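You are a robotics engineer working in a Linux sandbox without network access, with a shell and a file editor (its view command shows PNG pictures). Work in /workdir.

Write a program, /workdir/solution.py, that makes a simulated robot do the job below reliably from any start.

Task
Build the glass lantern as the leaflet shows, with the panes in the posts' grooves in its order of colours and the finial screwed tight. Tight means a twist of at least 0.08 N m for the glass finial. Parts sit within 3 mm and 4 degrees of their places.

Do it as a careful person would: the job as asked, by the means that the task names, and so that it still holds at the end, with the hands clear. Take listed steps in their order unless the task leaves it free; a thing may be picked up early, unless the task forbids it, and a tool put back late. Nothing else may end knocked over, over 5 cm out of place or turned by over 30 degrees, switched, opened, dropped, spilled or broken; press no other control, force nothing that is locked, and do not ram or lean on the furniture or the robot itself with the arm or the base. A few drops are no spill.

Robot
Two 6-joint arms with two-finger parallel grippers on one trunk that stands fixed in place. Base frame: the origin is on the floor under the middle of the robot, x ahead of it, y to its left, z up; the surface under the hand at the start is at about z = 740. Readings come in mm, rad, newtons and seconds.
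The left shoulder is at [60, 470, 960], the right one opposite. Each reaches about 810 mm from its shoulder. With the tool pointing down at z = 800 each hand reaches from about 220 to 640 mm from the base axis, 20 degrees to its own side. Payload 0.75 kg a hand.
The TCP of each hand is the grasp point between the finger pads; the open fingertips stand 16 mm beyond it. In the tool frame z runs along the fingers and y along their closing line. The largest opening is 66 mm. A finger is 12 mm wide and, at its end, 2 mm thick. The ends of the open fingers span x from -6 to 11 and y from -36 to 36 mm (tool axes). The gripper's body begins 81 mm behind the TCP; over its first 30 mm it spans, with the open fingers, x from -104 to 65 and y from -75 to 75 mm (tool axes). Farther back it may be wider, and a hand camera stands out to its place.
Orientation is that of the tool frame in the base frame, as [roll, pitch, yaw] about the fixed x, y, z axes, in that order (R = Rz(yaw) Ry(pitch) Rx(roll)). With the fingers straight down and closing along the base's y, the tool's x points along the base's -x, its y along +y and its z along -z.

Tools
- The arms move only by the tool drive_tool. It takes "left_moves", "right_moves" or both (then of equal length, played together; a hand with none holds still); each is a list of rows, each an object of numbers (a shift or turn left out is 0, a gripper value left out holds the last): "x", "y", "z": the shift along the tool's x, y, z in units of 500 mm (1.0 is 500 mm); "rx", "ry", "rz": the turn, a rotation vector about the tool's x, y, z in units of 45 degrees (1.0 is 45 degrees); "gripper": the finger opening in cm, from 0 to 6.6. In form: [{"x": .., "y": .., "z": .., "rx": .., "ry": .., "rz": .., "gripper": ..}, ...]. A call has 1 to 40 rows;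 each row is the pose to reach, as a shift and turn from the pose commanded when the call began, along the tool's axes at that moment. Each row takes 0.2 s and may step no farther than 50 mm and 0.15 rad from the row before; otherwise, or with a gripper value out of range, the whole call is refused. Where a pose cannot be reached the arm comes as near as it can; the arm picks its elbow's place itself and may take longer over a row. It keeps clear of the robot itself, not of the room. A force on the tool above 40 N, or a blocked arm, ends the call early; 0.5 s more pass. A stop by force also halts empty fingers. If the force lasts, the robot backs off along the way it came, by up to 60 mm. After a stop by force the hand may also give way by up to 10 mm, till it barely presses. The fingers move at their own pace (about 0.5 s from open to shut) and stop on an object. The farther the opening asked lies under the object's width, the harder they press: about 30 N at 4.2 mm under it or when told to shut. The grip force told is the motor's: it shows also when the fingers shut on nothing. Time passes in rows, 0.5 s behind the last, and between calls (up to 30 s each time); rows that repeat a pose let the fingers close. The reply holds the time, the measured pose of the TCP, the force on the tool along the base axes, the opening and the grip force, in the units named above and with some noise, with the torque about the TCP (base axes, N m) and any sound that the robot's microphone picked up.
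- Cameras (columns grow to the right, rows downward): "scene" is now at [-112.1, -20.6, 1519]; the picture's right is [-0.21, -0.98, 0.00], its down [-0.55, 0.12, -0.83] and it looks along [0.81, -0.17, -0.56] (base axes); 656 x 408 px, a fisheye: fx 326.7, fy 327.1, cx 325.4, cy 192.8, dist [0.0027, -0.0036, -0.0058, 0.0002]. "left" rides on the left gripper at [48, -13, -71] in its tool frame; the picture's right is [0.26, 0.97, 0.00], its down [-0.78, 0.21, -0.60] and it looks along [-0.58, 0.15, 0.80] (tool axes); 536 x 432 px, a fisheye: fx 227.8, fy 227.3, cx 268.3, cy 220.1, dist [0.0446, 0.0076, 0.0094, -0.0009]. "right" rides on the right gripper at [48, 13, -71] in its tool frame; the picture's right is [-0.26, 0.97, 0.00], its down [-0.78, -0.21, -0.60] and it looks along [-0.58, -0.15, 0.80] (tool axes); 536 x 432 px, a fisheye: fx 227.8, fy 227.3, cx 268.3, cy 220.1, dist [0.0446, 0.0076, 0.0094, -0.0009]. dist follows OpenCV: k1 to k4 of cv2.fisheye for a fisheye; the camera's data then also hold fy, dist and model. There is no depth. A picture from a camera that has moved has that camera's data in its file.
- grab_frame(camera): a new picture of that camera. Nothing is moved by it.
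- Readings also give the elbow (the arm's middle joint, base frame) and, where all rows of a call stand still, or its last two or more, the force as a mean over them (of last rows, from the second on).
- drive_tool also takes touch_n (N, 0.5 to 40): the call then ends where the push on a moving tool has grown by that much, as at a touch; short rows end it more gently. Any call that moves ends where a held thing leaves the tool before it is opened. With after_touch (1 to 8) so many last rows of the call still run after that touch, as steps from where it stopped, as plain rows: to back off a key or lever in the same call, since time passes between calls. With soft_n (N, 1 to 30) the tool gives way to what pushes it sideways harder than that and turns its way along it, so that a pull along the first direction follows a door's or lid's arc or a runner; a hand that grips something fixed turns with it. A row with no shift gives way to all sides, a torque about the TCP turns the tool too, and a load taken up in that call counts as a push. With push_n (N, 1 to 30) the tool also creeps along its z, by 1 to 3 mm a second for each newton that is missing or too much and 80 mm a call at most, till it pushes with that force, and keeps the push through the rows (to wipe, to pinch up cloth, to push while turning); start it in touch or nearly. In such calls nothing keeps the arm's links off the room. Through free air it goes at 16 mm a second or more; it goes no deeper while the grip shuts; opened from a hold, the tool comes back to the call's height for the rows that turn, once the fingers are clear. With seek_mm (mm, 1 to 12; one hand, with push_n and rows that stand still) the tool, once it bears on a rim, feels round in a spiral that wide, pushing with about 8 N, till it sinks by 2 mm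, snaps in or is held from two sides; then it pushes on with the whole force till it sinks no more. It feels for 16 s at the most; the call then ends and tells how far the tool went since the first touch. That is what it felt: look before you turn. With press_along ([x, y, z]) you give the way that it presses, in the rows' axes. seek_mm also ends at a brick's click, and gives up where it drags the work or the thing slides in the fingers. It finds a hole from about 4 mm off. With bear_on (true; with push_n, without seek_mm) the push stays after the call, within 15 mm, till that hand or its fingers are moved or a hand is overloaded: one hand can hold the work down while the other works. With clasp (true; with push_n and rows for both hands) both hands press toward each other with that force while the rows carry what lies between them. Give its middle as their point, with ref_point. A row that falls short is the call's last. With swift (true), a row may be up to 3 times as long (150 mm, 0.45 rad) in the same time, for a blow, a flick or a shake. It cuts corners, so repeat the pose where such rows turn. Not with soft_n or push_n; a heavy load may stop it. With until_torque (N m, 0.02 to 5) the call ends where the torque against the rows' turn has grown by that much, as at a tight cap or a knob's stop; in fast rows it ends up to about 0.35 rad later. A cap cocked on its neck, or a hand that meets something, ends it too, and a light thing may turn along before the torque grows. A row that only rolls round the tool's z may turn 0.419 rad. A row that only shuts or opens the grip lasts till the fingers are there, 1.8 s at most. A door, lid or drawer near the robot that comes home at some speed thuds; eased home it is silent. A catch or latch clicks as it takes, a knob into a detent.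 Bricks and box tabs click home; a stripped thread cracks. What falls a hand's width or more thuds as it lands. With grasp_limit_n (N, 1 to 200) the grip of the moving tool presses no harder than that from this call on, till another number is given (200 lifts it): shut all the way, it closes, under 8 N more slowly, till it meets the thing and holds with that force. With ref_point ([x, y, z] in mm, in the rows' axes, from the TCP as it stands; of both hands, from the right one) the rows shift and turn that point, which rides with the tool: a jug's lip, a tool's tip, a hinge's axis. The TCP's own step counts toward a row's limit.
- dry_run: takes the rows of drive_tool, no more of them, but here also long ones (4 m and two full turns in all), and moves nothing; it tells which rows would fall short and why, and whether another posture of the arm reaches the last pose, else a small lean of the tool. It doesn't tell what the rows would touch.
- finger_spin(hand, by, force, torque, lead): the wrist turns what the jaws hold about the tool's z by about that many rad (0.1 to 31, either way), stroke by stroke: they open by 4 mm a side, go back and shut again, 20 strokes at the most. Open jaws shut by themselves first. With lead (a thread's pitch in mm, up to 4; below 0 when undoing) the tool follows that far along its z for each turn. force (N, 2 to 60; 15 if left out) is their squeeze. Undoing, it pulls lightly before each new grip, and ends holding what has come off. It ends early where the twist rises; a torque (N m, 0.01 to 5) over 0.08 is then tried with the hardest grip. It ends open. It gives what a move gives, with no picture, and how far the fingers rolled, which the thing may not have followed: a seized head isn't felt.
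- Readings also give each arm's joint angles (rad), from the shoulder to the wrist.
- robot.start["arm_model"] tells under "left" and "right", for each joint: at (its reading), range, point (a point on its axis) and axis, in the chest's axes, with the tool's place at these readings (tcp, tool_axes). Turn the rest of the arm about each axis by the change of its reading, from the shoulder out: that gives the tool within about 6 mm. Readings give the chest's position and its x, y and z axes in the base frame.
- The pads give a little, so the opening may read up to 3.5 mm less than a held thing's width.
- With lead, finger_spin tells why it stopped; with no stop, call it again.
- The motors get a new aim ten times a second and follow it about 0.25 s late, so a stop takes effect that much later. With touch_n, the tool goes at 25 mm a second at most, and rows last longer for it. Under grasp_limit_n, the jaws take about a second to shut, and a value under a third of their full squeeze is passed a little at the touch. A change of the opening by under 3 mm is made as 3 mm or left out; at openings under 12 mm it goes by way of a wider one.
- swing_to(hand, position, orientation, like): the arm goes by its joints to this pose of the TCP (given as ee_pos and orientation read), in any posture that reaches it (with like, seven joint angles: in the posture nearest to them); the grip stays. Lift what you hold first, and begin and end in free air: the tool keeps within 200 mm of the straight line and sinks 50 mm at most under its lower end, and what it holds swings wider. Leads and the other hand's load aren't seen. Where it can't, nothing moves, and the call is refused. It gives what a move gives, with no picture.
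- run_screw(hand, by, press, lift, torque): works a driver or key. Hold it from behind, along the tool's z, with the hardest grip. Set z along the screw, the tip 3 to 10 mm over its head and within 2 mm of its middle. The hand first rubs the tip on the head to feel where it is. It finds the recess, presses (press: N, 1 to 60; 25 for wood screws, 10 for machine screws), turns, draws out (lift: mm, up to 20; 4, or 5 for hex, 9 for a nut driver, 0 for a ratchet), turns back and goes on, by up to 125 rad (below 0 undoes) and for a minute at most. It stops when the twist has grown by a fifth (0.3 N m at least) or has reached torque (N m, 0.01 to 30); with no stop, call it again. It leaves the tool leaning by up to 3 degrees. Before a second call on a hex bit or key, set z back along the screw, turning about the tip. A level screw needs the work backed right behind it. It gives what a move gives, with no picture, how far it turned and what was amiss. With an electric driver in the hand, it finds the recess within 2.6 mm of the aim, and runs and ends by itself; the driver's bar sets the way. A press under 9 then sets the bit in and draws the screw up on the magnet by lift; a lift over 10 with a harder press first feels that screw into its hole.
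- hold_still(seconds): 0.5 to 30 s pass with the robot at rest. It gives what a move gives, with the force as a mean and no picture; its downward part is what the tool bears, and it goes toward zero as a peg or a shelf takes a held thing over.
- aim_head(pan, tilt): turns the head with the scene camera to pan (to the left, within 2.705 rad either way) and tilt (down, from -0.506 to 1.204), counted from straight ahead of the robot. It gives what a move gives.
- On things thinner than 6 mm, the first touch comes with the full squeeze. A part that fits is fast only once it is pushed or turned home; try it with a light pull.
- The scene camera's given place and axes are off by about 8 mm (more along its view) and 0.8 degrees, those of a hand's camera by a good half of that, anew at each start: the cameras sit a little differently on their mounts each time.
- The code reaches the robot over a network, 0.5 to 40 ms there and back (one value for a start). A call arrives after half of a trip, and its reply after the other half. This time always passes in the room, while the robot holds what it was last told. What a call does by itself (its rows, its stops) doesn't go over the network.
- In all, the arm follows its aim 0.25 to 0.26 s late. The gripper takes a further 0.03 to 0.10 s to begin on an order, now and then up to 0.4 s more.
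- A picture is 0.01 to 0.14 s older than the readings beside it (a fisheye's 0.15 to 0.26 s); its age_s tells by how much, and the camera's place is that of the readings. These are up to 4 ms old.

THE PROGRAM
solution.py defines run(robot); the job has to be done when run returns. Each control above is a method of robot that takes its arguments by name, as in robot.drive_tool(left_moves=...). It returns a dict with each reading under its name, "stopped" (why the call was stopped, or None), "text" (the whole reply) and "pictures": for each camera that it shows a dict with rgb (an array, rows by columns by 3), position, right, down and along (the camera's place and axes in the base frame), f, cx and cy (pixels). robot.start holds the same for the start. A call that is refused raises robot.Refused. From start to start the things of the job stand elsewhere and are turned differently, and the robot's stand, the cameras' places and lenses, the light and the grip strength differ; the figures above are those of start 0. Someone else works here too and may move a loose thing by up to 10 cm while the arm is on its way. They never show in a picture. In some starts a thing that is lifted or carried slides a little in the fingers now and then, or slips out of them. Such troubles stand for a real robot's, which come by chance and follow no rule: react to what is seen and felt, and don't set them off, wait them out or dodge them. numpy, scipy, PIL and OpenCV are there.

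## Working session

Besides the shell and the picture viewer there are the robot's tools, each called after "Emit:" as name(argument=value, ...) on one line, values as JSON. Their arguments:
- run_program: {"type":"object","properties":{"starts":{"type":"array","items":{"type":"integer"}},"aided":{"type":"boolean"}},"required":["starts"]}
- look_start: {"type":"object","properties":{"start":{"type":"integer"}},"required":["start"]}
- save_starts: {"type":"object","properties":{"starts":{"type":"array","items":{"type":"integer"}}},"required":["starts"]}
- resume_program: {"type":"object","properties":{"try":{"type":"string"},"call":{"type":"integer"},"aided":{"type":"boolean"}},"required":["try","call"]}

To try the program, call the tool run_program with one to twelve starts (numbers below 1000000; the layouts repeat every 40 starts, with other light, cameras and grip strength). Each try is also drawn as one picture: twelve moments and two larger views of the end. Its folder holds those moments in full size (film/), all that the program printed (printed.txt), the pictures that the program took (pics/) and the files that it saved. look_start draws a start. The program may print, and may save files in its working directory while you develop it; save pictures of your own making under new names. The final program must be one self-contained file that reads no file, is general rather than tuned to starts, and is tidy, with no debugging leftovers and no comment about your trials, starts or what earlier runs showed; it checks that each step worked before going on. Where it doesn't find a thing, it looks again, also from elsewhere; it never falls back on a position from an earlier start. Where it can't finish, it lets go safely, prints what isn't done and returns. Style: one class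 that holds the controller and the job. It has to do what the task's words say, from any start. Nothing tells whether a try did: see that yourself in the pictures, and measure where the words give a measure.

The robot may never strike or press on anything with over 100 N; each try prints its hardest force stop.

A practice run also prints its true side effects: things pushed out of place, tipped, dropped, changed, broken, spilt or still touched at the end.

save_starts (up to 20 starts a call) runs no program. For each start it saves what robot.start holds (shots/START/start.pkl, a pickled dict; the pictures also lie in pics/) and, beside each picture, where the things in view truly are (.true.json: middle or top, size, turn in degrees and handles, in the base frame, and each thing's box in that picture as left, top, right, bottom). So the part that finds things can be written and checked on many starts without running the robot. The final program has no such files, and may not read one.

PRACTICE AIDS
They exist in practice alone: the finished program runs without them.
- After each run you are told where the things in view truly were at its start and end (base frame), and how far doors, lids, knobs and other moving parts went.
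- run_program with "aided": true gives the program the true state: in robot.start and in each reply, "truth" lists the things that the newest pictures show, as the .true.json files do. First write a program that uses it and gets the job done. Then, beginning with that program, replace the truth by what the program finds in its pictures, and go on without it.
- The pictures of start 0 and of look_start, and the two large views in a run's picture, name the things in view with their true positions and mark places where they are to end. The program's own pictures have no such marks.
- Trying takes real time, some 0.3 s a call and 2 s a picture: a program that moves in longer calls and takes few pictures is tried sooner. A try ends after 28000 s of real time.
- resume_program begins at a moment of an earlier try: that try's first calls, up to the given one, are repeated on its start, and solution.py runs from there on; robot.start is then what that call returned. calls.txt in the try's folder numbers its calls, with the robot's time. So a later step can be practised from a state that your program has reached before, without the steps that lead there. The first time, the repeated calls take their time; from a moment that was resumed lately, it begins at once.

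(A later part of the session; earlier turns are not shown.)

```bash
cd /workdir; cat src/g_handle.py
```

```text
    # ------------------------------------------------------------------ handling

    def is_parked(self, hand):
        return np.linalg.norm((self.tool(hand) - self.parking(hand))[:3, 3]) < 80

    def call_in(self, hand):
        """Makes way for a hand."""
        for other in SIDE:
            if other != hand and not self.is_parked(other):
                self.park(other)

    def take_hold(self, plan):
        """Brings the fingers to a part as planned, by sight, and closes them on it."""
        hand, name, options = plan.hand, plan.name, plan.options

        def goal(height):
            return upright(z=height) @ self.pose(name) @ plan.grasp

        self.call_in(hand)
        self.travel(hand, goal(35) @ upright(z=-50), options.opening)
        view = self.find(hand, name)
        if name in POSTS and not self.is_fallen(name) and self.read_grooves([view], name):
            raise Setback(f"the grooves of {name} face another way")
        self.slide(hand, goal(32), 10)
        self.find(hand, name)
        self.slide(hand, goal(0), 10)
        for _ in range(3):
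            self.find(hand, name)
            if np.abs((self.tool(hand) - goal(0))[:3, 3]).max() < 1.5:
                break
            self.slide(hand, goal(0))
        self.note("pick", name, untwist(inv(goal(0)) @ self.tool(hand)))
        if np.abs((self.tool(hand) - goal(0))[:3, 3]).max() > 8:
            raise Setback(f"the hand does not get to the {name}")
        if options.width:
            self.clasp(hand, name, options.width)

    def clasp(self, hand, name, width):
        self.grip(hand, 0)
        self.note("width", self.opening[hand], self.reading[f"{hand}_grip_force"])
        if not width - 4 < self.opening[hand] < width + 2:
            raise Setback(f"the fingers did not close on the {name}")

    def lift(self, plan):
        """Lifts the part between the fingers clear, unless it is in the air already."""
        hand, name, node = plan.hand, plan.name, self.nodes[plan.name]
        if not self.held:
            height = 125 if name in PANES and node.parent != "pane stand" else 35
            if node.parent != "plinth" or name in self.seated:
                node.origin = node.parent, node.pose
            self.held = plan
            self.seated.discard(name)
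            self.attach(name, f"{hand} tool")
            self.slacken(name, 1.0)
            self.slide(hand, upright(z=height) @ self.tool(hand), 5)
            self.check_hold(hand, name, 1.5)

    def note(self, *a):
        pass

    def check_hold(self, hand, name, play):
        """Measures a part in the hand, where it may have slid by about so much."""
        self.slacken(name, play)
        self.find(hand, name)

    def steer(self, hand, name, poses, step=1.5, forces=None, **options):
        """Moves the held part through these poses, pushing at its foot with a force at each."""
        tools = [pose @ self.between(name, f"{hand} tool") for pose in poses]
        if forces is not None:
            tools = [self.pushing(hand, tool, pose[:3, 3], force) for tool, pose, force in zip(tools, poses, forces)]
        tools.insert(0, self.tool(hand))
        return self.drive(hand, [q for a, b in zip(tools, tools[1:]) for q in self.line(hand, a, b, step)], **options)

    def bring(self, hand, name, pose):
        self.travel(hand, pose @ self.between(name, f"{hand} tool"))
        self.check_hold(hand, name, 0.7)

    def release(self, plan, parent):
        """Lets go of a part that stands on the table or the parent, and draws the hand away."""
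        self.attach(plan.name, parent)
        self.held = None
        self.grip(plan.hand, plan.options.opening)
        self.loosen(plan.name, (1, 1, 1.5, 0.02, 0.02, 0.02))
        self.slide(plan.hand, upright(z=35) @ self.tool(plan.hand), 6)

    def ground(self, name):
        """Takes in that a part rests on the table."""
        x, y, yaw = *self.pose(name)[:2, 3], heading(self.pose(name))
        self.observe(None, name, upright(x, y, TABLE, yaw), (1e3, 1e3, 0.2, 0.001, 0.001, 1e3))

    def set_down(self, plan):
        """Carries a part to another place on the table."""
        hand, name = plan.hand, plan.name
        self.lift(plan)
        self.bring(hand, name, upright(z=25) @ plan.seat)
        self.steer(hand, name, [upright(z=4) @ plan.seat], 10)
        self.steer(hand, name, [upright(z=-3) @ plan.seat], free=False)
        self.release(plan, None)
        self.moves[name] += 1
        self.nodes[name].visited.append(plan.seat)
        if self.is_fallen(name):
            self.recover()
        else:
            self.ground(name)
            self.find(hand, name)

    def put_back(self):
        """Returns the part in the hand, if any, to where it came from, or else to a free place in reach."""
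        if not self.held:
            return
        plan = SimpleNamespace(**vars(self.held))
        hand, name, grasp = plan.hand, plan.name, self.between(plan.name, f"{plan.hand} tool")
        plan.base, plan.seat = self.nodes[name].origin
        if self.reach(hand, self.place(plan) @ grasp) < -0.1:
            places, _ = self.free_places(name, 0, 25, 12)
            plan.base, plan.seat = None, places[self.reach(hand, places @ grasp).argmax()]
        self.travel(hand, upright(z=40) @ self.place(plan) @ grasp)
        self.look(hand, name)
        if plan.base:
            with suppress(Setback):
                self.work_in(plan)
        self.steer(hand, name, [self.place(plan)], 3, free=False, touch_n=8)
        self.note("back", self.miss(plan))
        self.release(plan, plan.base)

    def drag(self, plan):
        """Slides the pane stand over the table: pulled by a pane, or pushed with the fingertips."""
        hand, name = plan.hand, plan.name
        if not self.moves[name]:
            self.nodes["stand's home"].pose = self.pose(name)
        self.moves[name] += 1
        self.attach(name, f"{hand} tool")
        try:
            if not self.steer(hand, name, [plan.seat], 4, free=False, touch_n=25):
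                raise Setback("the pane stand does not slide")
        finally:
            self.attach(name, None)
            self.loosen(name, (5, 5, 5, 0.03, 0.03, 0.08))
            self.ground(name)
        self.grip(hand, plan.options.opening)
        self.slide(hand, upright(z=15) @ self.tool(hand) @ upright(z=-50), 8)
        self.find(hand, name)

    def place(self, plan):
        return self.pose(plan.base) @ plan.seat

    def miss(self, plan):
        """How far a part is from its seat: shift and turn."""
        return untwist(inv(self.place(plan)) @ self.pose(plan.name))

    def watch(self, plan, play):
        """Measures a held part against what it goes into, which may have been nudged."""
        self.loosen(plan.base, np.multiply(play, (1, 1, 0, 0, 0, 0.01)))
        self.slacken(plan.name, play)
        if plan.name == "roof":
            self.look("left" if plan.hand == "right" else "right", plan.name, *POSTS)
        self.find(plan.hand, plan.name)

    def easiest(self, plan, poses, rank):
        """Which of these poses about the seat is the easiest for the hand; with a rank, the next one if it is in reach."""
        tools = self.place(plan) @ poses @ self.between(plan.name, f"{plan.hand} tool")
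        ease, reach = self.ease(plan.hand, tools), self.reach(plan.hand, tools)
        self.note("ease", ease * 10, reach * 10)
        order = np.lexsort((-reach, -ease))
        if reach[order[0]] < -0.12:
            raise Setback(f"the hand cannot bring the {plan.name} to its seat")
        return order[rank if ease[order[rank]] > 0 else 0]

    def dock(self, plan, fit, corner, off):
        """Sets the held part in a close fit, starting this far off its middle.  Tells whether it went in.

        It is tipped so that one corner dips first, and that corner is stroked against the wall
        of the fit, a little lower each time, until the rest drops in too."""
        hand, name = plan.hand, plan.name
        way, down = np.array([np.cos(corner), np.sin(corner), 0]), np.array([0, 0, -1.0])

        def at(aside, dip, share=1.0):
            turn = share * fit.tilt * np.cross((0, 0, 1), way)
            height = fit.depth + share * fit.tilt * fit.radius - dip
            return self.place(plan) @ frame(aside * way + (0, 0, height), turn)

        for dip in (-9, -3):
            self.steer(hand, name, [at(off, dip)], 8)
            self.watch(plan, 0.1)
        self.note("dock", name, untwist(inv(at(off, -3)) @ self.pose(name)))
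        push = fit.push * self.place(plan)[:3, :3] @ way
        strokes = [stroke for dip in (1.0, 2.2, 3.4, 4.6)
                   for stroke in ((at(off, dip - 1.7), 0 * push), (at(off, dip), 0 * push), (at(fit.on, dip), push))]
        poses, forces = zip(*strokes, (at(fit.on / 2, 6), push + down))
        self.steer(hand, name, poses, 2.0, forces, free=False)
        self.note("swept", self.miss(plan))
        self.watch(plan, 1.0)
        miss = self.miss(plan)
        self.note("seen", miss)
        if miss[2] > fit.depth - fit.caught or np.hypot(*miss[:2]) > 5:
            return False
        poses = [at(0, min(fit.depth, 6), 0), at(0, fit.depth, 0)]
        self.steer(hand, name, poses, 2.0, [0.5 * down, 2.5 * down], free=False)
        self.note("home", self.miss(plan))
        return self.miss(plan)[2] < 3

    def work_in(self, plan):
        """Docks the held part.  After a miss it is measured afresh and tried from farther off."""
        hand, name, fit = plan.hand, plan.name, FITS[self.nodes[plan.name].kind]
        for attempt in range(6):
            if self.dock(plan, fit, CORNERS[self.easiest(plan, tipped(fit), attempt % 2)], fit.off * (1.7 if attempt else 1)):
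                return
            self.slide(hand, upright(z=fit.depth + 8) @ self.tool(hand), 4)
            self.locate_in_hand(self.picture(hand), plan)
            self.check_hold(hand, name, 0.7)
        raise Setback(f"the {name} does not go in")

    def thread(self, plan, side):
        """Feeds the held pane into the grooves of two posts and down.  Tells whether it went in.

        The posts rock in their sockets.  One lower corner goes down between them and finds the first
        groove by a sideways wiggle; that post is pushed out till the other corner can follow."""
        hand, name, top, half = plan.hand, plan.name, POST_LENGTH - TENON, PANE_WIDTH / 2
        posts = [n for n in POSTS if abs((inv(plan.seat) @ self.nodes[n].pose)[1, 3]) < SOCKET]

        def go(*stops, step=1.5, **options):
            """Moves the leading corner through stops (out, aside, dip, lean); tells how far the posts are spread."""
            self.steer(hand, name, [self.place(plan) @ frame((side * out, aside, top - dip), (0, side * lean, 0))
                                    @ upright(-side * half) for out, aside, dip, lean in stops], step, **options)
            self.slacken(name, (0.5, 0.3, 0.5, 0.25, 0.8, 0.25))
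            for post in posts:
                self.loosen(post, (0.2, 0.2, 0, 0.015, 0.015, 0.015))
            view = self.confirm(self.look(hand, name, *posts), name)
            tops = np.array([(inv(plan.seat) @ self.nodes[n].pose @ upright(z=POST_LENGTH))[0, 3] for n in posts])
            self.note("go", stops[-1], self.miss(plan), tops, [view.seen[n] for n in (name, *posts)])
            return np.ptp(tops) - 2 * SOCKET

        go((28, 0, -8, 0.2), step=8)
        go((28, 0, 8, 0.2), step=4)
        go((35, 0, 8, 0.2), (36, 3, 8, 0.2), (37, -3, 8, 0.2), (37, 3, 8, 0.2), (38, 0, 8, 0.2), (44, 0, 8, 0.17))
        go((45, 0, 9, 0), (half, 0, 11, 0))
        for reach in (3, 4, 5):
            if go((half, reach, 13, 0), (half, -reach, 15, 0), (half, reach, 17, 0), (half, 0, 20, 0)) < 3.3:
                break
        for dip in (24, 40, 65):
            if go((half, 0, dip, 0), step=4, touch_n=12) > 6:
                return False
            depth = top - carry(twist(self.miss(plan)), square(half, 0, 0))[:, 2].max()
            if depth < dip - 9:
                # It stands on a post, so it sits that much higher in the hand than it seemed.
                self.nodes[name].pose = self.nodes[name].pose @ upright(z=np.clip(depth, 0, 12))
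                return False
        self.steer(hand, name, self.place(plan) @ upright(z=(7, 0)), 3, [(0, 0, 0), (0, 0, -2.0)], free=False, touch_n=12)
        self.note("home", self.miss(plan))
        return self.miss(plan)[2] < 15

    def settle(self, plan):
        """Lets go of a part in its seat and checks it there, again from farther back if in doubt."""
        hand, name = plan.hand, plan.name
        self.release(plan, "plinth")
        if not self.look(hand, name).seen[name] or self.miss(plan)[2] > 3:
            self.slacken(name, (1, 1, 4, 1, 1, 1))
            self.slide(hand, upright(z=15) @ self.tool(hand) @ upright(z=-45))
            self.find(hand, name)
        miss = self.miss(plan)
        self.note("seated", name, miss)
        if miss[2] > 3 or np.hypot(*miss[:2]) > 4 or np.hypot(*miss[3:5]) > 0.06:
            raise Setback(f"the {name} is not in its seat")
        self.seated.add(name)
        self.reset(name, "plinth", plan.seat, (0.7, 0.7, 0.3, 0.015, 0.015, 0.02))
        if name in POSTS:
            self.moves[name, self.socket(name)] += 1
            if not self.nodes[name].notches.any():
                self.read_grooves(self.look_round(*self.pose(name)[:2, 3], (-0.7, 0, 0.7)), name)

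    def insert(self, plan):
        """Sets the tea light, a post or the roof in its seat."""
        self.lift(plan)
        self.bring(plan.hand, plan.name, self.place(plan) @ upright(z=FITS[self.nodes[plan.name].kind].depth + 25))
        self.work_in(plan)
        self.settle(plan)

    def glaze(self, plan):
        """Sets a pane between two posts."""
        hand, name, above, sides = plan.hand, plan.name, upright(z=POST_LENGTH - TENON + 25), np.array([1, -1])
        self.lift(plan)
        self.bring(hand, name, self.place(plan) @ above)
        for attempt in range(4):
            self.straighten_posts()
            if self.thread(plan, sides[self.easiest(plan, frame((0, 0, 125), np.outer(sides, (0, 0.2, 0))), attempt % 2)]):
                self.straighten_posts()
                return self.settle(plan)
            self.steer(hand, name, [self.place(plan) @ above], 6)
            self.check_hold(hand, name, 0.7)
        raise Setback(f"the {self.nodes[name].colour} pane does not go in")

    def straighten_posts(self):
        """Takes in that the posts right themselves when let be."""
        for name in POSTS:
            self.reset(name, "plinth", POST_SEATS[self.socket(name)], (0.5, 0.5, 0.2, 0.008, 0.008, 0.02))

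    def finial_offset(self, hand):
        """Measures how far the finial is from its home on the roof."""
        self.loosen("roof", (0.5, 0.5, 0.3, 0.003, 0.003, 0.01))
        self.slacken("finial", (0.3, 0.3, 0.7, 0.4, 0.4, 0))
        self.find(hand, "roof", "finial")
        offset = self.between("roof", "finial")[:3, 3] - (0, 0, FINIAL_HOME)
        self.note("finial", offset, self.between("plinth", "roof")[:3, 3])
        return offset

    def screw(self, hand, step):
        """Bears lightly on the finial and turns it by one stroke.  Tells if the twist stopped that."""
        tool = self.tool(hand)
        self.slide(hand, self.pushing(hand, tool, tool[:3, 3], (0, 0, -3.0)), free=False)
        return self.roll(hand, STROKE, step, until_torque=TWIST)

    def start_thread(self, plan):
        """Sets the finial on the stud and turns it, and lets go only when it has taken."""
        hand, name = plan.hand, plan.name

        def lower(height, step, **options):
            pose = self.pose("roof") @ upright(z=FINIAL_HOME + height, yaw=heading(self.between("roof", name)))
            self.steer(hand, name, [pose], step, **options)
            return self.finial_offset(hand)

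        self.lift(plan)
        self.bring(hand, name, self.place(plan) @ upright(z=35))
        self.roll(hand, -STROKE, 0.4)
        for _ in range(4):
            for height in (28, THREAD + 10, THREAD + 4):
                lower(height, 4)
            if np.hypot(*lower(THREAD - 1, 1, free=False)[:2]) < 2.5:
                self.screw(hand, 0.16)
                offset = self.finial_offset(hand)
                if np.hypot(*offset[:2]) < 2 and offset[2] < THREAD + 0.5:
                    self.attach(name, "roof")
                    self.held = None
                    return self.tighten(plan)
                self.roll(hand, -STROKE, 0.16)
        raise Setback("the finial does not take the thread")

    def tighten(self, plan):
        """Screws the finial on until the twist stops two strokes running, the second a slow one."""
        hand, name, stops = plan.hand, plan.name, 0
        for _ in range(14):
            self.grip(hand, plan.options.opening)
            self.roll(hand, -STROKE, 0.4)
            for _ in range(2):
                self.finial_offset(hand)
                yaw = heading(self.tool(hand) @ inv(plan.options.poses[0]))
                goal = upright(*self.pose(name)[:3, 3], yaw) @ plan.options.poses[0]
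                if np.abs((self.tool(hand) - goal)[:3, 3]).max() < 1.5:
                    break
                self.slide(hand, goal)
            self.clasp(hand, name, plan.options.width)
            stops = stops + 1 if self.screw(hand, 0.04 if stops else 0.16) else 0
            self.loosen("plinth", (0.3, 0.3, 0, 0, 0, 0.04 if stops else 0.003))
            if stops == 2:
                self.release(plan, "roof")
                if self.finial_offset(hand)[2] > 2.5:
                    raise Setback("the finial is stuck above its seat")
                return self.seated.add(name)
        raise Setback("the finial does not get tight")
```

Emit:
run_program(starts=[520,521,522,523,524,525,526,527,528,529,530,531])

```text
start 520: the program ran to its end; ended at 742 s after 450 calls; force stops 0; side effects: none; picture: runs/050_start520/film.png
truly, at the start (base frame, mm): lantern plinth middle [474.0, 9.0, 755.0], turned 16.0 degrees; grooved corner post middle [498.0, 343.0, 812.0], turned -86.0 degrees; grooved corner post middle [501.0, 288.0, 812.0], turned -86.0 degrees; grooved corner post middle [505.0, 233.0, 812.0], turned 4.0 degrees; grooved corner post middle [509.0, 178.0, 812.0], turned -176.0 degrees; teal lantern pane middle [567.0, -211.0, 802.0], turned -121.0 degrees; yellow lantern pane middle [498.0, -170.0, 802.0], turned -121.0 degrees; red lantern pane middle [506.0, -305.0, 802.0], turned -121.0 degrees; blue lantern pane middle [441.0, -266.0, 802.0], turned -121.0 degrees; battery tea light middle [330.0, -101.0, 759.0], turned 74.0 degrees; lantern roof middle [355.0, 293.0, 765.0], turned 135.0 degrees; glass finial middle [294.0, 60.0, 754.0], turned -148.0 degrees; post stand middle [503.0, 261.0, 751.0],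 turned -86.0 degrees
truly, at the end (base frame, mm): lantern plinth middle [322.0, 28.0, 755.0], turned -70.0 degrees; grooved corner post middle [267.0, 53.0, 814.0], turned -71.0 degrees; grooved corner post middle [296.0, -27.0, 815.0], turned 19.0 degrees; grooved corner post middle [377.0, 3.0, 815.0], turned 110.0 degrees; teal lantern pane middle [281.0, 14.0, 820.0], turned -70.0 degrees; yellow lantern pane middle [337.0, -12.0, 820.0], turned -161.0 degrees; lantern roof middle [322.0, 28.0, 896.0], turned 109.0 degrees; glass finial middle [322.0, 28.0, 929.0], turned -27.0 degrees; post stand middle [501.0, 261.0, 751.0], turned -86.0 degrees; pane stand middle [502.0, -237.0, 753.0], turned -121.0 degrees
Setback: the tea light is not seen where it should be
The lantern is built.

start 521: the program ran to its end; ended at 676 s after 408 calls; force stops 0; side effects: none; picture: runs/050_start521/film.png
truly, at the start (base frame, mm): lantern plinth middle [452.0, 86.0, 755.0], turned -6.0 degrees; grooved corner post middle [563.0, 426.0, 812.0], turned -98.0 degrees; grooved corner post middle [555.0, 372.0, 812.0], turned -98.0 degrees; grooved corner post middle [547.0, 318.0, 812.0], turned -8.0 degrees; grooved corner post middle [539.0, 263.0, 812.0], turned 172.0 degrees; teal lantern pane middle [411.0, -72.0, 802.0], turned -67.0 degrees; yellow lantern pane middle [337.0, -103.0, 802.0], turned -67.0 degrees; red lantern pane middle [451.0, -176.0, 802.0], turned -67.0 degrees; blue lantern pane middle [380.0, -206.0, 802.0], turned -67.0 degrees; battery tea light middle [303.0, 153.0, 759.0], turned -163.0 degrees; lantern roof middle [388.0, 283.0, 765.0], turned 48.0 degrees; glass finial middle [573.0, 79.0, 754.0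], turned -50.0 degrees; pane stand middle [394.0, -139.0, 753.0], turned -67.0 degrees; post stand middle [551.0, 345.0, 751.0], turned -98.0 degrees
truly, at the end (base frame, mm): lantern plinth middle [336.0, 48.0, 755.0], turned 21.0 degrees; grooved corner post middle [281.0, 73.0, 814.0], turned -70.0 degrees; grooved corner post middle [311.0, -7.0, 814.0], turned 20.0 degrees; grooved corner post middle [392.0, 23.0, 814.0], turned 110.0 degrees; red lantern pane middle [296.0, 32.0, 820.0], turned -70.0 degrees; blue lantern pane middle [351.0, 7.0, 820.0], turned 20.0 degrees; lantern roof middle [338.0, 48.0, 896.0], turned 20.0 degrees; glass finial middle [338.0, 48.0, 929.0], turned 47.0 degrees; post stand middle [550.0, 345.0, 751.0], turned -98.0 degrees
The lantern is built.

start 522: the program ran to its end; ended at 778 s after 449 calls; force stops 0; side effects: none; picture: runs/050_start522/film.png
truly, at the start (base frame, mm): lantern plinth middle [377.0, 79.0, 755.0], turned -120.0 degrees; grooved corner post middle [515.0, 436.0, 812.0], turned -83.0 degrees; grooved corner post middle [522.0, 382.0, 812.0], turned -83.0 degrees; grooved corner post middle [529.0, 327.0, 812.0], turned 7.0 degrees; grooved corner post middle [536.0, 273.0, 812.0], turned -173.0 degrees; teal lantern pane middle [639.0, 17.0, 802.0], turned -99.0 degrees; yellow lantern pane middle [560.0, 29.0, 802.0], turned -99.0 degrees; red lantern pane middle [619.0, -93.0, 802.0], turned -99.0 degrees; blue lantern pane middle [543.0, -82.0, 802.0], turned -99.0 degrees; battery tea light middle [346.0, -50.0, 759.0], turned 67.0 degrees; lantern roof middle [402.0, 363.0, 765.0], turned -89.0 degrees; glass finial middle [706.0, -188.0, 754.0],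 turned -139.0 degrees; post stand middle [526.0, 355.0, 751.0], turned -83.0 degrees; pane stand middle [590.0, -32.0, 753.0], turned -99.0 degrees
truly, at the end (base frame, mm): lantern plinth middle [348.0, -43.0, 755.0], turned -91.0 degrees; grooved corner post middle [390.0, -87.0, 815.0], turned 87.0 degrees; grooved corner post middle [306.0, 1.0, 814.0], turned -93.0 degrees; grooved corner post middle [304.0, -85.0, 814.0], turned -2.0 degrees; grooved corner post middle [392.0, -1.0, 814.0], turned 178.0 degrees; teal lantern pane middle [349.0, -1.0, 820.0], turned 178.0 degrees; yellow lantern pane middle [305.0, -42.0, 820.0], turned -92.0 degrees; red lantern pane middle [347.0, -86.0, 820.0], turned 178.0 degrees; lantern roof middle [348.0, -43.0, 896.0], turned -93.0 degrees; glass finial middle [348.0, -43.0, 929.0], turned 115.0 degrees; post stand middle [524.0, 354.0, 751.0], turned -82.0 degrees
The lantern is built.

start 523: the program ran to its end; ended at 688 s after 403 calls; force stops 0; side effects: none; picture: runs/050_start523/film.png
truly, at the start (base frame, mm): lantern plinth middle [343.0, 26.0, 755.0], turned -67.0 degrees; grooved corner post middle [495.0, 248.0, 812.0], turned -80.0 degrees; grooved corner post middle [505.0, 194.0, 812.0], turned -80.0 degrees; grooved corner post middle [515.0, 140.0, 812.0], turned 10.0 degrees; grooved corner post middle [525.0, 86.0, 812.0], turned -170.0 degrees; teal lantern pane middle [434.0, -230.0, 802.0], turned -113.0 degrees; yellow lantern pane middle [361.0, -198.0, 802.0], turned -113.0 degrees; red lantern pane middle [387.0, -332.0, 802.0], turned -113.0 degrees; blue lantern pane middle [316.0, -301.0, 802.0], turned -113.0 degrees; battery tea light middle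 [443.0, -98.0, 759.0], turned -115.0 degrees; lantern roof middle [314.0, 195.0, 765.0], turned -102.0 degrees; glass finial middle [503.0, 2.0, 754.0], turned -179.0 degrees; post stand middle [510.0, 167.0, 751.0], turned -80.0 degrees; pane stand middle [374.0, -265.0, 753.0], turned -113.0 degrees
truly, at the end (base frame, mm): lantern plinth middle [300.0, -13.0, 755.0], turned -92.0 degrees; grooved corner post middle [341.0, -57.0, 815.0], turned 87.0 degrees; grooved corner post middle [259.0, 32.0, 815.0], turned -93.0 degrees; grooved corner post middle [255.0, -54.0, 814.0], turned -3.0 degrees; teal lantern pane middle [298.0, -56.0, 820.0], turned 178.0 degrees; blue lantern pane middle [257.0, -11.0, 820.0], turned 87.0 degrees; lantern roof middle [299.0, -13.0, 897.0], turned -94.0 degrees; glass finial middle [299.0, -13.0, 929.0], turned 50.0 degrees; pane stand middle [373.0, -265.0, 753.0], turned -113.0 degrees
The lantern is built.

start 524: the program ran to its end; ended at 735 s after 423 calls; force stops 0; side effects: none; picture: runs/050_start524/film.png
truly, at the start (base frame, mm): lantern plinth middle [535.0, 28.0, 755.0], turned 29.0 degrees; grooved corner post middle [577.0, 352.0, 812.0], turned -111.0 degrees; grooved corner post middle [557.0, 300.0, 812.0], turned -111.0 degrees; grooved corner post middle [538.0, 249.0, 812.0], turned -21.0 degrees; grooved corner post middle [519.0, 197.0, 812.0], turned 159.0 degrees; teal lantern pane middle [478.0, -141.0, 802.0], turned -84.0 degrees; yellow lantern pane middle [399.0, -150.0, 802.0], turned -84.0 degrees; red lantern pane middle [487.0, -253.0, 802.0], turned -84.0 degrees; blue lantern pane middle [411.0, -261.0, 802.0], turned -84.0 degrees; battery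 tea light middle [304.0, -167.0, 759.0], turned 22.0 degrees; lantern roof middle [371.0, 258.0, 765.0], turned 36.0 degrees; glass finial middle [358.0, -37.0, 754.0], turned 97.0 degrees; pane stand middle [443.0, -201.0, 753.0], turned -84.0 degrees; post stand middle [548.0, 275.0, 751.0], turned -111.0 degrees
truly, at the end (base frame, mm): lantern plinth middle [310.0, -24.0, 755.0], turned 20.0 degrees; grooved corner post middle [255.0, 1.0, 814.0], turned -71.0 degrees; grooved corner post middle [335.0, 31.0, 815.0], turned -161.0 degrees; grooved corner post middle [284.0, -79.0, 815.0], turned 19.0 degrees; grooved corner post middle [365.0, -50.0, 815.0], turned 109.0 degrees; teal lantern pane middle [324.0, -65.0, 820.0], turned -161.0 degrees; blue lantern pane middle [269.0, -38.0, 820.0], turned -70.0 degrees; lantern roof middle [310.0, -24.0, 896.0], turned 109.0 degrees; glass finial middle [310.0, -24.0, 929.0], turned -39.0 degrees; pane stand middle [442.0, -201.0, 753.0], turned -84.0 degrees
The lantern is built.

start 525: the program ran to its end; ended at 684 s after 409 calls; force stops 0; side effects: none; picture: runs/050_start525/film.png
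truly, at the start (base frame, mm): lantern plinth middle [487.0, 67.0, 755.0], turned -172.0 degrees; grooved corner post middle [589.0, 357.0, 812.0], turned -104.0 degrees; grooved corner post middle [576.0, 304.0, 812.0], turned -104.0 degrees; grooved corner post middle [562.0, 251.0, 812.0], turned -14.0 degrees; grooved corner post middle [549.0, 197.0, 812.0], turned 166.0 degrees; teal lantern pane middle [543.0, -88.0, 802.0], turned -97.0 degrees; yellow lantern pane middle [464.0, -79.0, 802.0], turned -97.0 degrees; red lantern pane middle [527.0, -199.0, 802.0], turned -97.0 degrees; blue lantern pane middle [451.0, -190.0, 802.0], turned -97.0 degrees; battery tea light middle [331.0, -280.0, 759.0], turned -107.0 degrees; lantern roof middle [311.0, 189.0, 765.0], turned 49.0 degrees; glass finial middle [620.0, -101.0, 754.0], turned -41.0 degrees; pane stand middle [495.0, -139.0, 753.0], turned -97.0 degrees; post stand middle [569.0, 277.0, 751.0], turned -104.0 degrees
truly, at the end (base frame, mm): lantern plinth middle [288.0, -33.0, 755.0], turned -179.0 degrees; grooved corner post middle [245.0, 9.0, 815.0], turned -90.0 degrees; grooved corner post middle [246.0, -77.0, 814.0], turned -1.0 degrees; grooved corner post middle [332.0, -76.0, 814.0], turned 91.0 degrees; yellow lantern pane middle [246.0, -34.0, 820.0], turned -90.0 degrees; red lantern pane middle [288.0, -76.0, 820.0], turned 180.0 degrees; lantern roof middle [289.0, -33.0, 896.0], turned 89.0 degrees; glass finial middle [289.0, -33.0, 929.0], turned -169.0 degrees
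The lantern is built.

start 526: the program ran to its end; ended at 782 s after 459 calls; force stops 0; side effects: none; picture: runs/050_start526/film.png
truly, at the start (base frame, mm): lantern plinth middle [487.0, 9.0, 755.0], turned 178.0 degrees; grooved corner post middle [518.0, 333.0, 812.0], turned -114.0 degrees; grooved corner post middle [496.0, 283.0, 812.0], turned -114.0 degrees; grooved corner post middle [473.0, 232.0, 812.0], turned -24.0 degrees; grooved corner post middle [451.0, 182.0, 812.0], turned 156.0 degrees; teal lantern pane middle [435.0, -129.0, 802.0], turned -89.0 degrees; yellow lantern pane middle [355.0, -130.0, 802.0], turned -89.0 degrees; red lantern pane middle [435.0, -241.0, 802.0], turned -89.0 degrees; blue lantern pane middle [358.0, -242.0, 802.0], turned -89.0 degrees; battery tea light middle [616.0, -139.0, 759.0], turned 0.0 degrees; lantern roof middle [306.0, 144.0, 765.0], turned -100.0 degrees; glass finial middle [274.0, -72.0, 754.0], turned 113.0 degrees; pane stand middle [395.0, -186.0, 753.0], turned -89.0 degrees; post stand middle [485.0, 258.0, 751.0], turned -114.0 degrees
truly, at the end (base frame, mm): lantern plinth middle [300.0, 25.0, 755.0], turned -159.0 degrees; grooved corner post middle [244.0, 50.0, 814.0], turned -71.0 degrees; grooved corner post middle [275.0, -30.0, 814.0], turned 20.0 degrees; grooved corner post middle [355.0, 0.0, 814.0], turned 110.0 degrees; teal lantern pane middle [314.0, -15.0, 820.0], turned -160.0 degrees; blue lantern pane middle [259.0, 10.0, 820.0], turned -70.0 degrees; lantern roof middle [300.0, 25.0, 896.0], turned -71.0 degrees; glass finial middle [300.0, 25.0, 929.0], turned -86.0 degrees; post stand middle [482.0, 259.0, 751.0], turned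 -114.0 degrees; pane stand middle [395.0, -185.0, 753.0], turned -89.0 degrees
The lantern is built.

start 527: the program ran to its end; ended at 712 s after 418 calls; force stops 0; side effects: none; picture: runs/050_start527/film.png
truly, at the start (base frame, mm): lantern plinth middle [363.0, 52.0, 755.0], turned 82.0 degrees; grooved corner post middle [555.0, 251.0, 812.0], turned -85.0 degrees; grooved corner post middle [560.0, 196.0, 812.0], turned -85.0 degrees; grooved corner post middle [564.0, 142.0, 812.0], turned 5.0 degrees; grooved corner post middle [569.0, 87.0, 812.0], turned -175.0 degrees; teal lantern pane middle [530.0, -135.0, 802.0], turned -93.0 degrees; yellow lantern pane middle [450.0, -130.0, 802.0], turned -93.0 degrees; red lantern pane middle [520.0, -246.0, 802.0], turned -93.0 degrees; blue lantern pane middle [443.0, -242.0, 802.0], turned -93.0 degrees; battery tea light middle [478.0, 3.0, 759.0], turned -165.0 degrees; lantern roof middle [330.0, 233.0, 765.0], turned -129.0 degrees; glass finial middle [286.0, -197.0, 754.0], turned 38.0 degrees; pane stand middle [485.0, -188.0, 753.0], turned -93.0 degrees; post stand middle [562.0, 169.0, 751.0], turned -85.0 degrees
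truly, at the end (base frame, mm): lantern plinth middle [295.0, -44.0, 755.0], turned 80.0 degrees; grooved corner post middle [261.0, 6.0, 814.0], turned -102.0 degrees; grooved corner post middle [345.0, -10.0, 814.0], turned 169.0 degrees; grooved corner post middle [245.0, -79.0, 814.0], turned -11.0 degrees; grooved corner post middle [330.0, -94.0, 814.0], turned 79.0 degrees; yellow lantern pane middle [253.0, -36.0, 820.0], turned -101.0 degrees; red lantern pane middle [287.0, -86.0, 820.0], turned -11.0 degrees; lantern roof middle [295.0, -45.0, 896.0], turned -101.0 degrees; glass finial middle [295.0, -45.0, 929.0], turned -124.0 degrees
Setback: stopped in row 7 (left hand): the held thing left the tool; the commanded pose is now the measured one
The lantern is built.

start 528: the program ran to its end; ended at 714 s after 425 calls; force stops 0; side effects: none; picture: runs/050_start528/film.png
truly, at the start (base frame, mm): lantern plinth middle [431.0, 47.0, 755.0], turned -104.0 degrees; grooved corner post middle [526.0, 356.0, 812.0], turned -69.0 degrees; grooved corner post middle [547.0, 305.0, 812.0], turned -69.0 degrees; grooved corner post middle [567.0, 253.0, 812.0], turned 21.0 degrees; grooved corner post middle [587.0, 202.0, 812.0], turned -159.0 degrees; teal lantern pane middle [478.0, -173.0, 802.0], turned -125.0 degrees; yellow lantern pane middle [412.0, -127.0, 802.0], turned -125.0 degrees; red lantern pane middle [411.0, -263.0, 802.0], turned -125.0 degrees; blue lantern pane middle [348.0, -219.0, 802.0], turned -125.0 degrees; battery tea light middle [347.0, 174.0, 759.0], turned -171.0 degrees; lantern roof middle [372.0, 314.0, 765.0], turned 6.0 degrees; glass finial middle [582.0, -65.0, 754.0], turned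 150.0 degrees; pane stand middle [411.0, -195.0, 753.0], turned -125.0 degrees; post stand middle [557.0, 279.0, 751.0], turned -69.0 degrees
truly, at the end (base frame, mm): lantern plinth middle [314.0, -33.0, 755.0], turned -82.0 degrees; grooved corner post middle [363.0, -69.0, 814.0], turned 98.0 degrees; grooved corner post middle [265.0, 4.0, 814.0], turned -83.0 degrees; grooved corner post middle [277.0, -81.0, 814.0], turned 7.0 degrees; grooved corner post middle [350.0, 16.0, 814.0], turned -173.0 degrees; teal lantern pane middle [319.0, -75.0, 820.0], turned -173.0 degrees; blue lantern pane middle [271.0, -39.0, 820.0], turned -82.0 degrees; lantern roof middle [314.0, -32.0, 896.0], turned 7.0 degrees; glass finial middle [314.0, -32.0, 929.0], turned 24.0 degrees; pane stand middle [410.0, -195.0, 753.0], turned -125.0 degrees
The lantern is built.

start 529: the program ran to its end; ended at 791 s after 462 calls; force stops 0; side effects: none; picture: runs/050_start529/film.png
truly, at the start (base frame, mm): lantern plinth middle [406.0, 11.0, 755.0], turned -91.0 degrees; grooved corner post middle [552.0, 277.0, 812.0], turned -83.0 degrees; grooved corner post middle [559.0, 223.0, 812.0], turned -83.0 degrees; grooved corner post middle [566.0, 168.0, 812.0], turned 7.0 degrees; grooved corner post middle [572.0, 114.0, 812.0], turned -173.0 degrees; teal lantern pane middle [573.0, -180.0, 802.0], turned -89.0 degrees; yellow lantern pane middle [493.0, -181.0, 802.0], turned -89.0 degrees; red lantern pane middle [572.0, -292.0, 802.0], turned -89.0 degrees; blue lantern pane middle [495.0, -293.0, 802.0], turned -89.0 degrees; lantern roof middle [373.0, 181.0, 765.0], turned -84.0 degrees; glass finial middle [432.0, -236.0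, 754.0], turned -3.0 degrees
truly, at the end (base frame, mm): lantern plinth middle [366.0, -60.0, 755.0], turned -92.0 degrees; grooved corner post middle [324.0, -17.0, 815.0], turned -93.0 degrees; grooved corner post middle [321.0, -102.0, 814.0], turned -4.0 degrees; grooved corner post middle [407.0, -105.0, 815.0], turned 87.0 degrees; yellow lantern pane middle [323.0, -59.0, 820.0], turned -92.0 degrees; red lantern pane middle [364.0, -103.0, 820.0], turned -2.0 degrees; lantern roof middle [366.0, -60.0, 897.0], turned -3.0 degrees; glass finial middle [366.0, -61.0, 929.0], turned -177.0 degrees
The lantern is built.

start 530: the program ran to its end; ended at 850 s after 482 calls; force stops 0; side effects: none; picture: runs/050_start530/film.png
truly, at the start (base frame, mm): lantern plinth middle [514.0, -33.0, 755.0], turned 125.0 degrees; grooved corner post middle [503.0, 278.0, 812.0], turned -72.0 degrees; grooved corner post middle [520.0, 226.0, 812.0], turned -72.0 degrees; grooved corner post middle [538.0, 173.0, 812.0], turned 18.0 degrees; grooved corner post middle [555.0, 121.0, 812.0], turned -162.0 degrees; teal lantern pane middle [547.0, -214.0, 802.0], turned -94.0 degrees; yellow lantern pane middle [467.0, -208.0, 802.0], turned -94.0 degrees; red lantern pane middle [536.0, -325.0, 802.0], turned -94.0 degrees; blue lantern pane middle [459.0, -320.0, 802.0], turned -94.0 degrees; battery tea light middle [313.0, -59.0, 759.0], turned 116.0 degrees; lantern roof middle [345.0, 83.0, 765.0], turned -95.0 degrees; glass finial middle [334.0, -171.0, 754.0], turned 60.0 degrees; pane stand middle [502.0, -267.0, 753.0], turned -94.0 degrees; post stand middle [529.0, 199.0, 751.0], turned -72.0 degrees; lantern leaflet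 middle [768.0, -35.0, 873.0], turned -83.0 degrees
truly, at the end (base frame, mm): lantern plinth middle [323.0, -59.0, 755.0], turned 93.0 degrees; grooved corner post middle [278.0, -18.0, 814.0], turned -88.0 degrees; grooved corner post middle [364.0, -14.0, 814.0], turned -177.0 degrees; grooved corner post middle [283.0, -105.0, 814.0], turned 2.0 degrees; grooved corner post middle [368.0, -100.0, 814.0], turned 91.0 degrees; teal lantern pane middle [321.0, -16.0, 820.0], turned -178.0 degrees; yellow lantern pane middle [280.0, -62.0, 820.0], turned -88.0 degrees; red lantern pane middle [326.0, -102.0, 820.0], turned -177.0 degrees; lantern roof middle [323.0, -59.0, 896.0], turned -88.0 degrees; glass finial middle [323.0, -59.0, 929.0], turned -59.0 degrees; pane stand middle [501.0, -267.0, 753.0], turned -94.0 degrees
Setback: stopped in row 9 (right hand): the held thing left the tool; the commanded pose is now the measured one
The lantern is built.

start 531: the program ran to its end; ended at 841 s after 489 calls; force stops 0; side effects: none; picture: runs/050_start531/film.png
truly, at the start (base frame, mm): lantern plinth middle [462.0, 49.0, 755.0], turned 178.0 degrees; grooved corner post middle [587.0, 330.0, 812.0], turned -104.0 degrees; grooved corner post middle [573.0, 276.0, 812.0], turned -104.0 degrees; grooved corner post middle [560.0, 223.0, 812.0], turned -14.0 degrees; grooved corner post middle [546.0, 170.0, 812.0], turned 166.0 degrees; teal lantern pane middle [590.0, -122.0, 802.0], turned -69.0 degrees; yellow lantern pane middle [515.0, -150.0, 802.0], turned -69.0 degrees; red lantern pane middle [626.0, -228.0, 802.0], turned -69.0 degrees; blue lantern pane middle [554.0, -255.0, 802.0], turned -69.0 degrees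; battery tea light middle [342.0, -29.0, 759.0], turned 127.0 degrees; lantern roof middle [613.0, 59.0, 765.0], turned -179.0 degrees; glass finial middle [365.0, -162.0, 754.0], turned -143.0 degrees; pane stand middle [571.0, -189.0, 753.0], turned -69.0 degrees
truly, at the end (base frame, mm): lantern plinth middle [348.0, -49.0, 755.0], turned 180.0 degrees; grooved corner post middle [305.0, -6.0, 815.0], turned -91.0 degrees; grooved corner post middle [305.0, -92.0, 815.0], turned -2.0 degrees; grooved corner post middle [390.0, -92.0, 814.0], turned 88.0 degrees; yellow lantern pane middle [305.0, -49.0, 820.0], turned -91.0 degrees; red lantern pane middle [348.0, -92.0, 820.0], turned 179.0 degrees; lantern roof middle [348.0, -49.0, 897.0], turned 178.0 degrees; glass finial middle [348.0, -49.0, 929.0], turned 95.0 degrees
The lantern is built.
```

View /workdir/runs/050_start527/film.png

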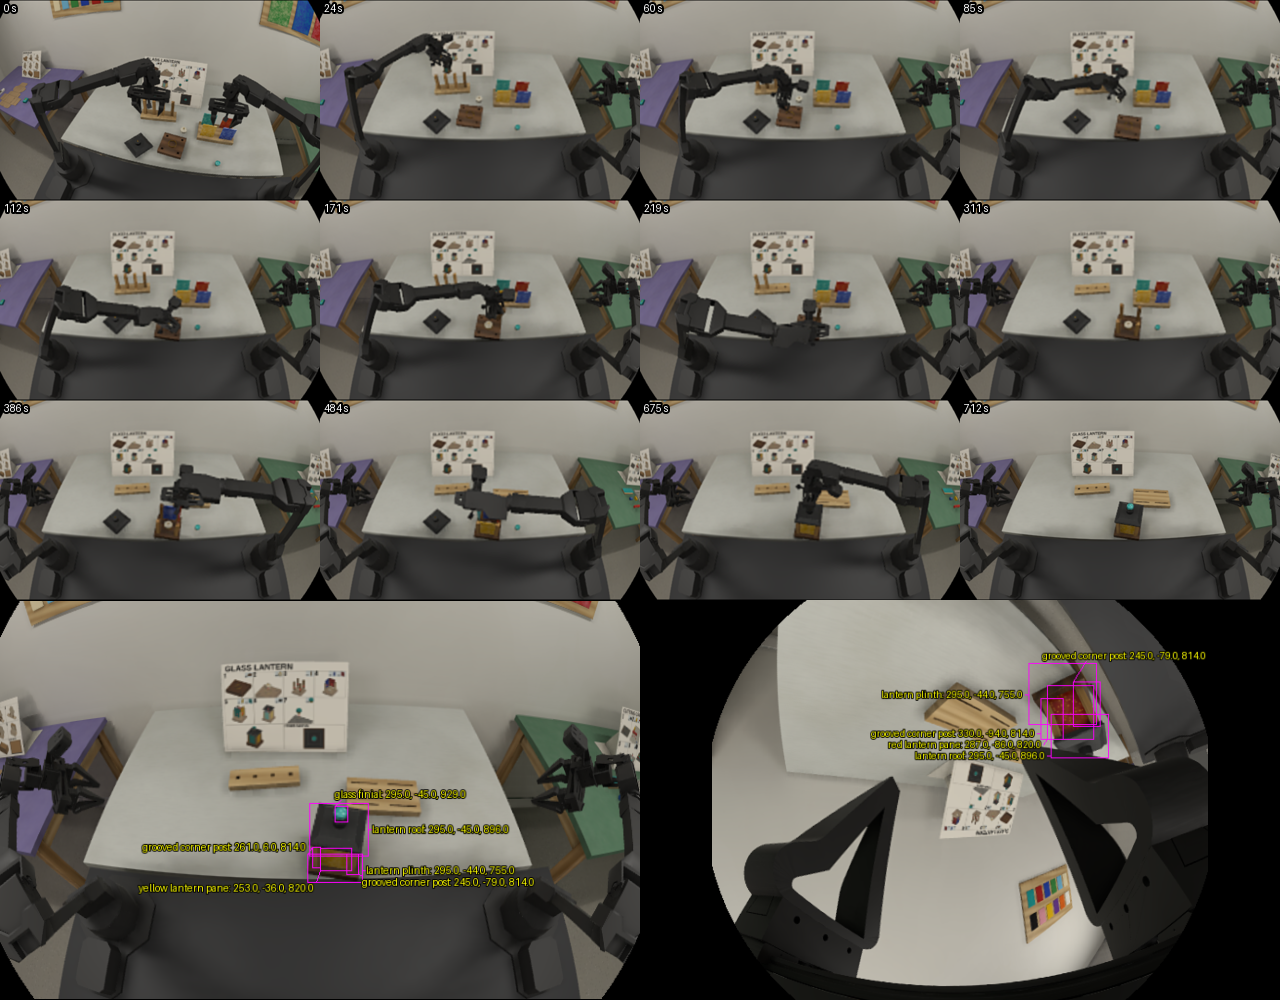

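```bash
cd /workdir; ls runs/050_start527 runs/050_start527/film; grep -n "leaflet" -i src/*.py
```

```text
runs/050_start527:
calls.txt
film
film.png
pics
printed.txt
solution.py

runs/050_start527/film:
00_0s.png
01_24s.png
02_60s.png
03_85s.png
04_112s.png
05_171s.png
06_219s.png
07_311s.png
08_386s.png
09_484s.png
10_675s.png
11_712s.png
src/a_head.py:57:# The leaflet: colours round the lantern, anticlockwise from above, and the order of fitting.
src/e_plan.py:288:        """The next pane in the leaflet's order.  The first one's side is chosen to suit them all."""
src/e_plan.py:301:        """What to take next and what to do with it, in the leaflet's order; None if it is out of reach."""
```

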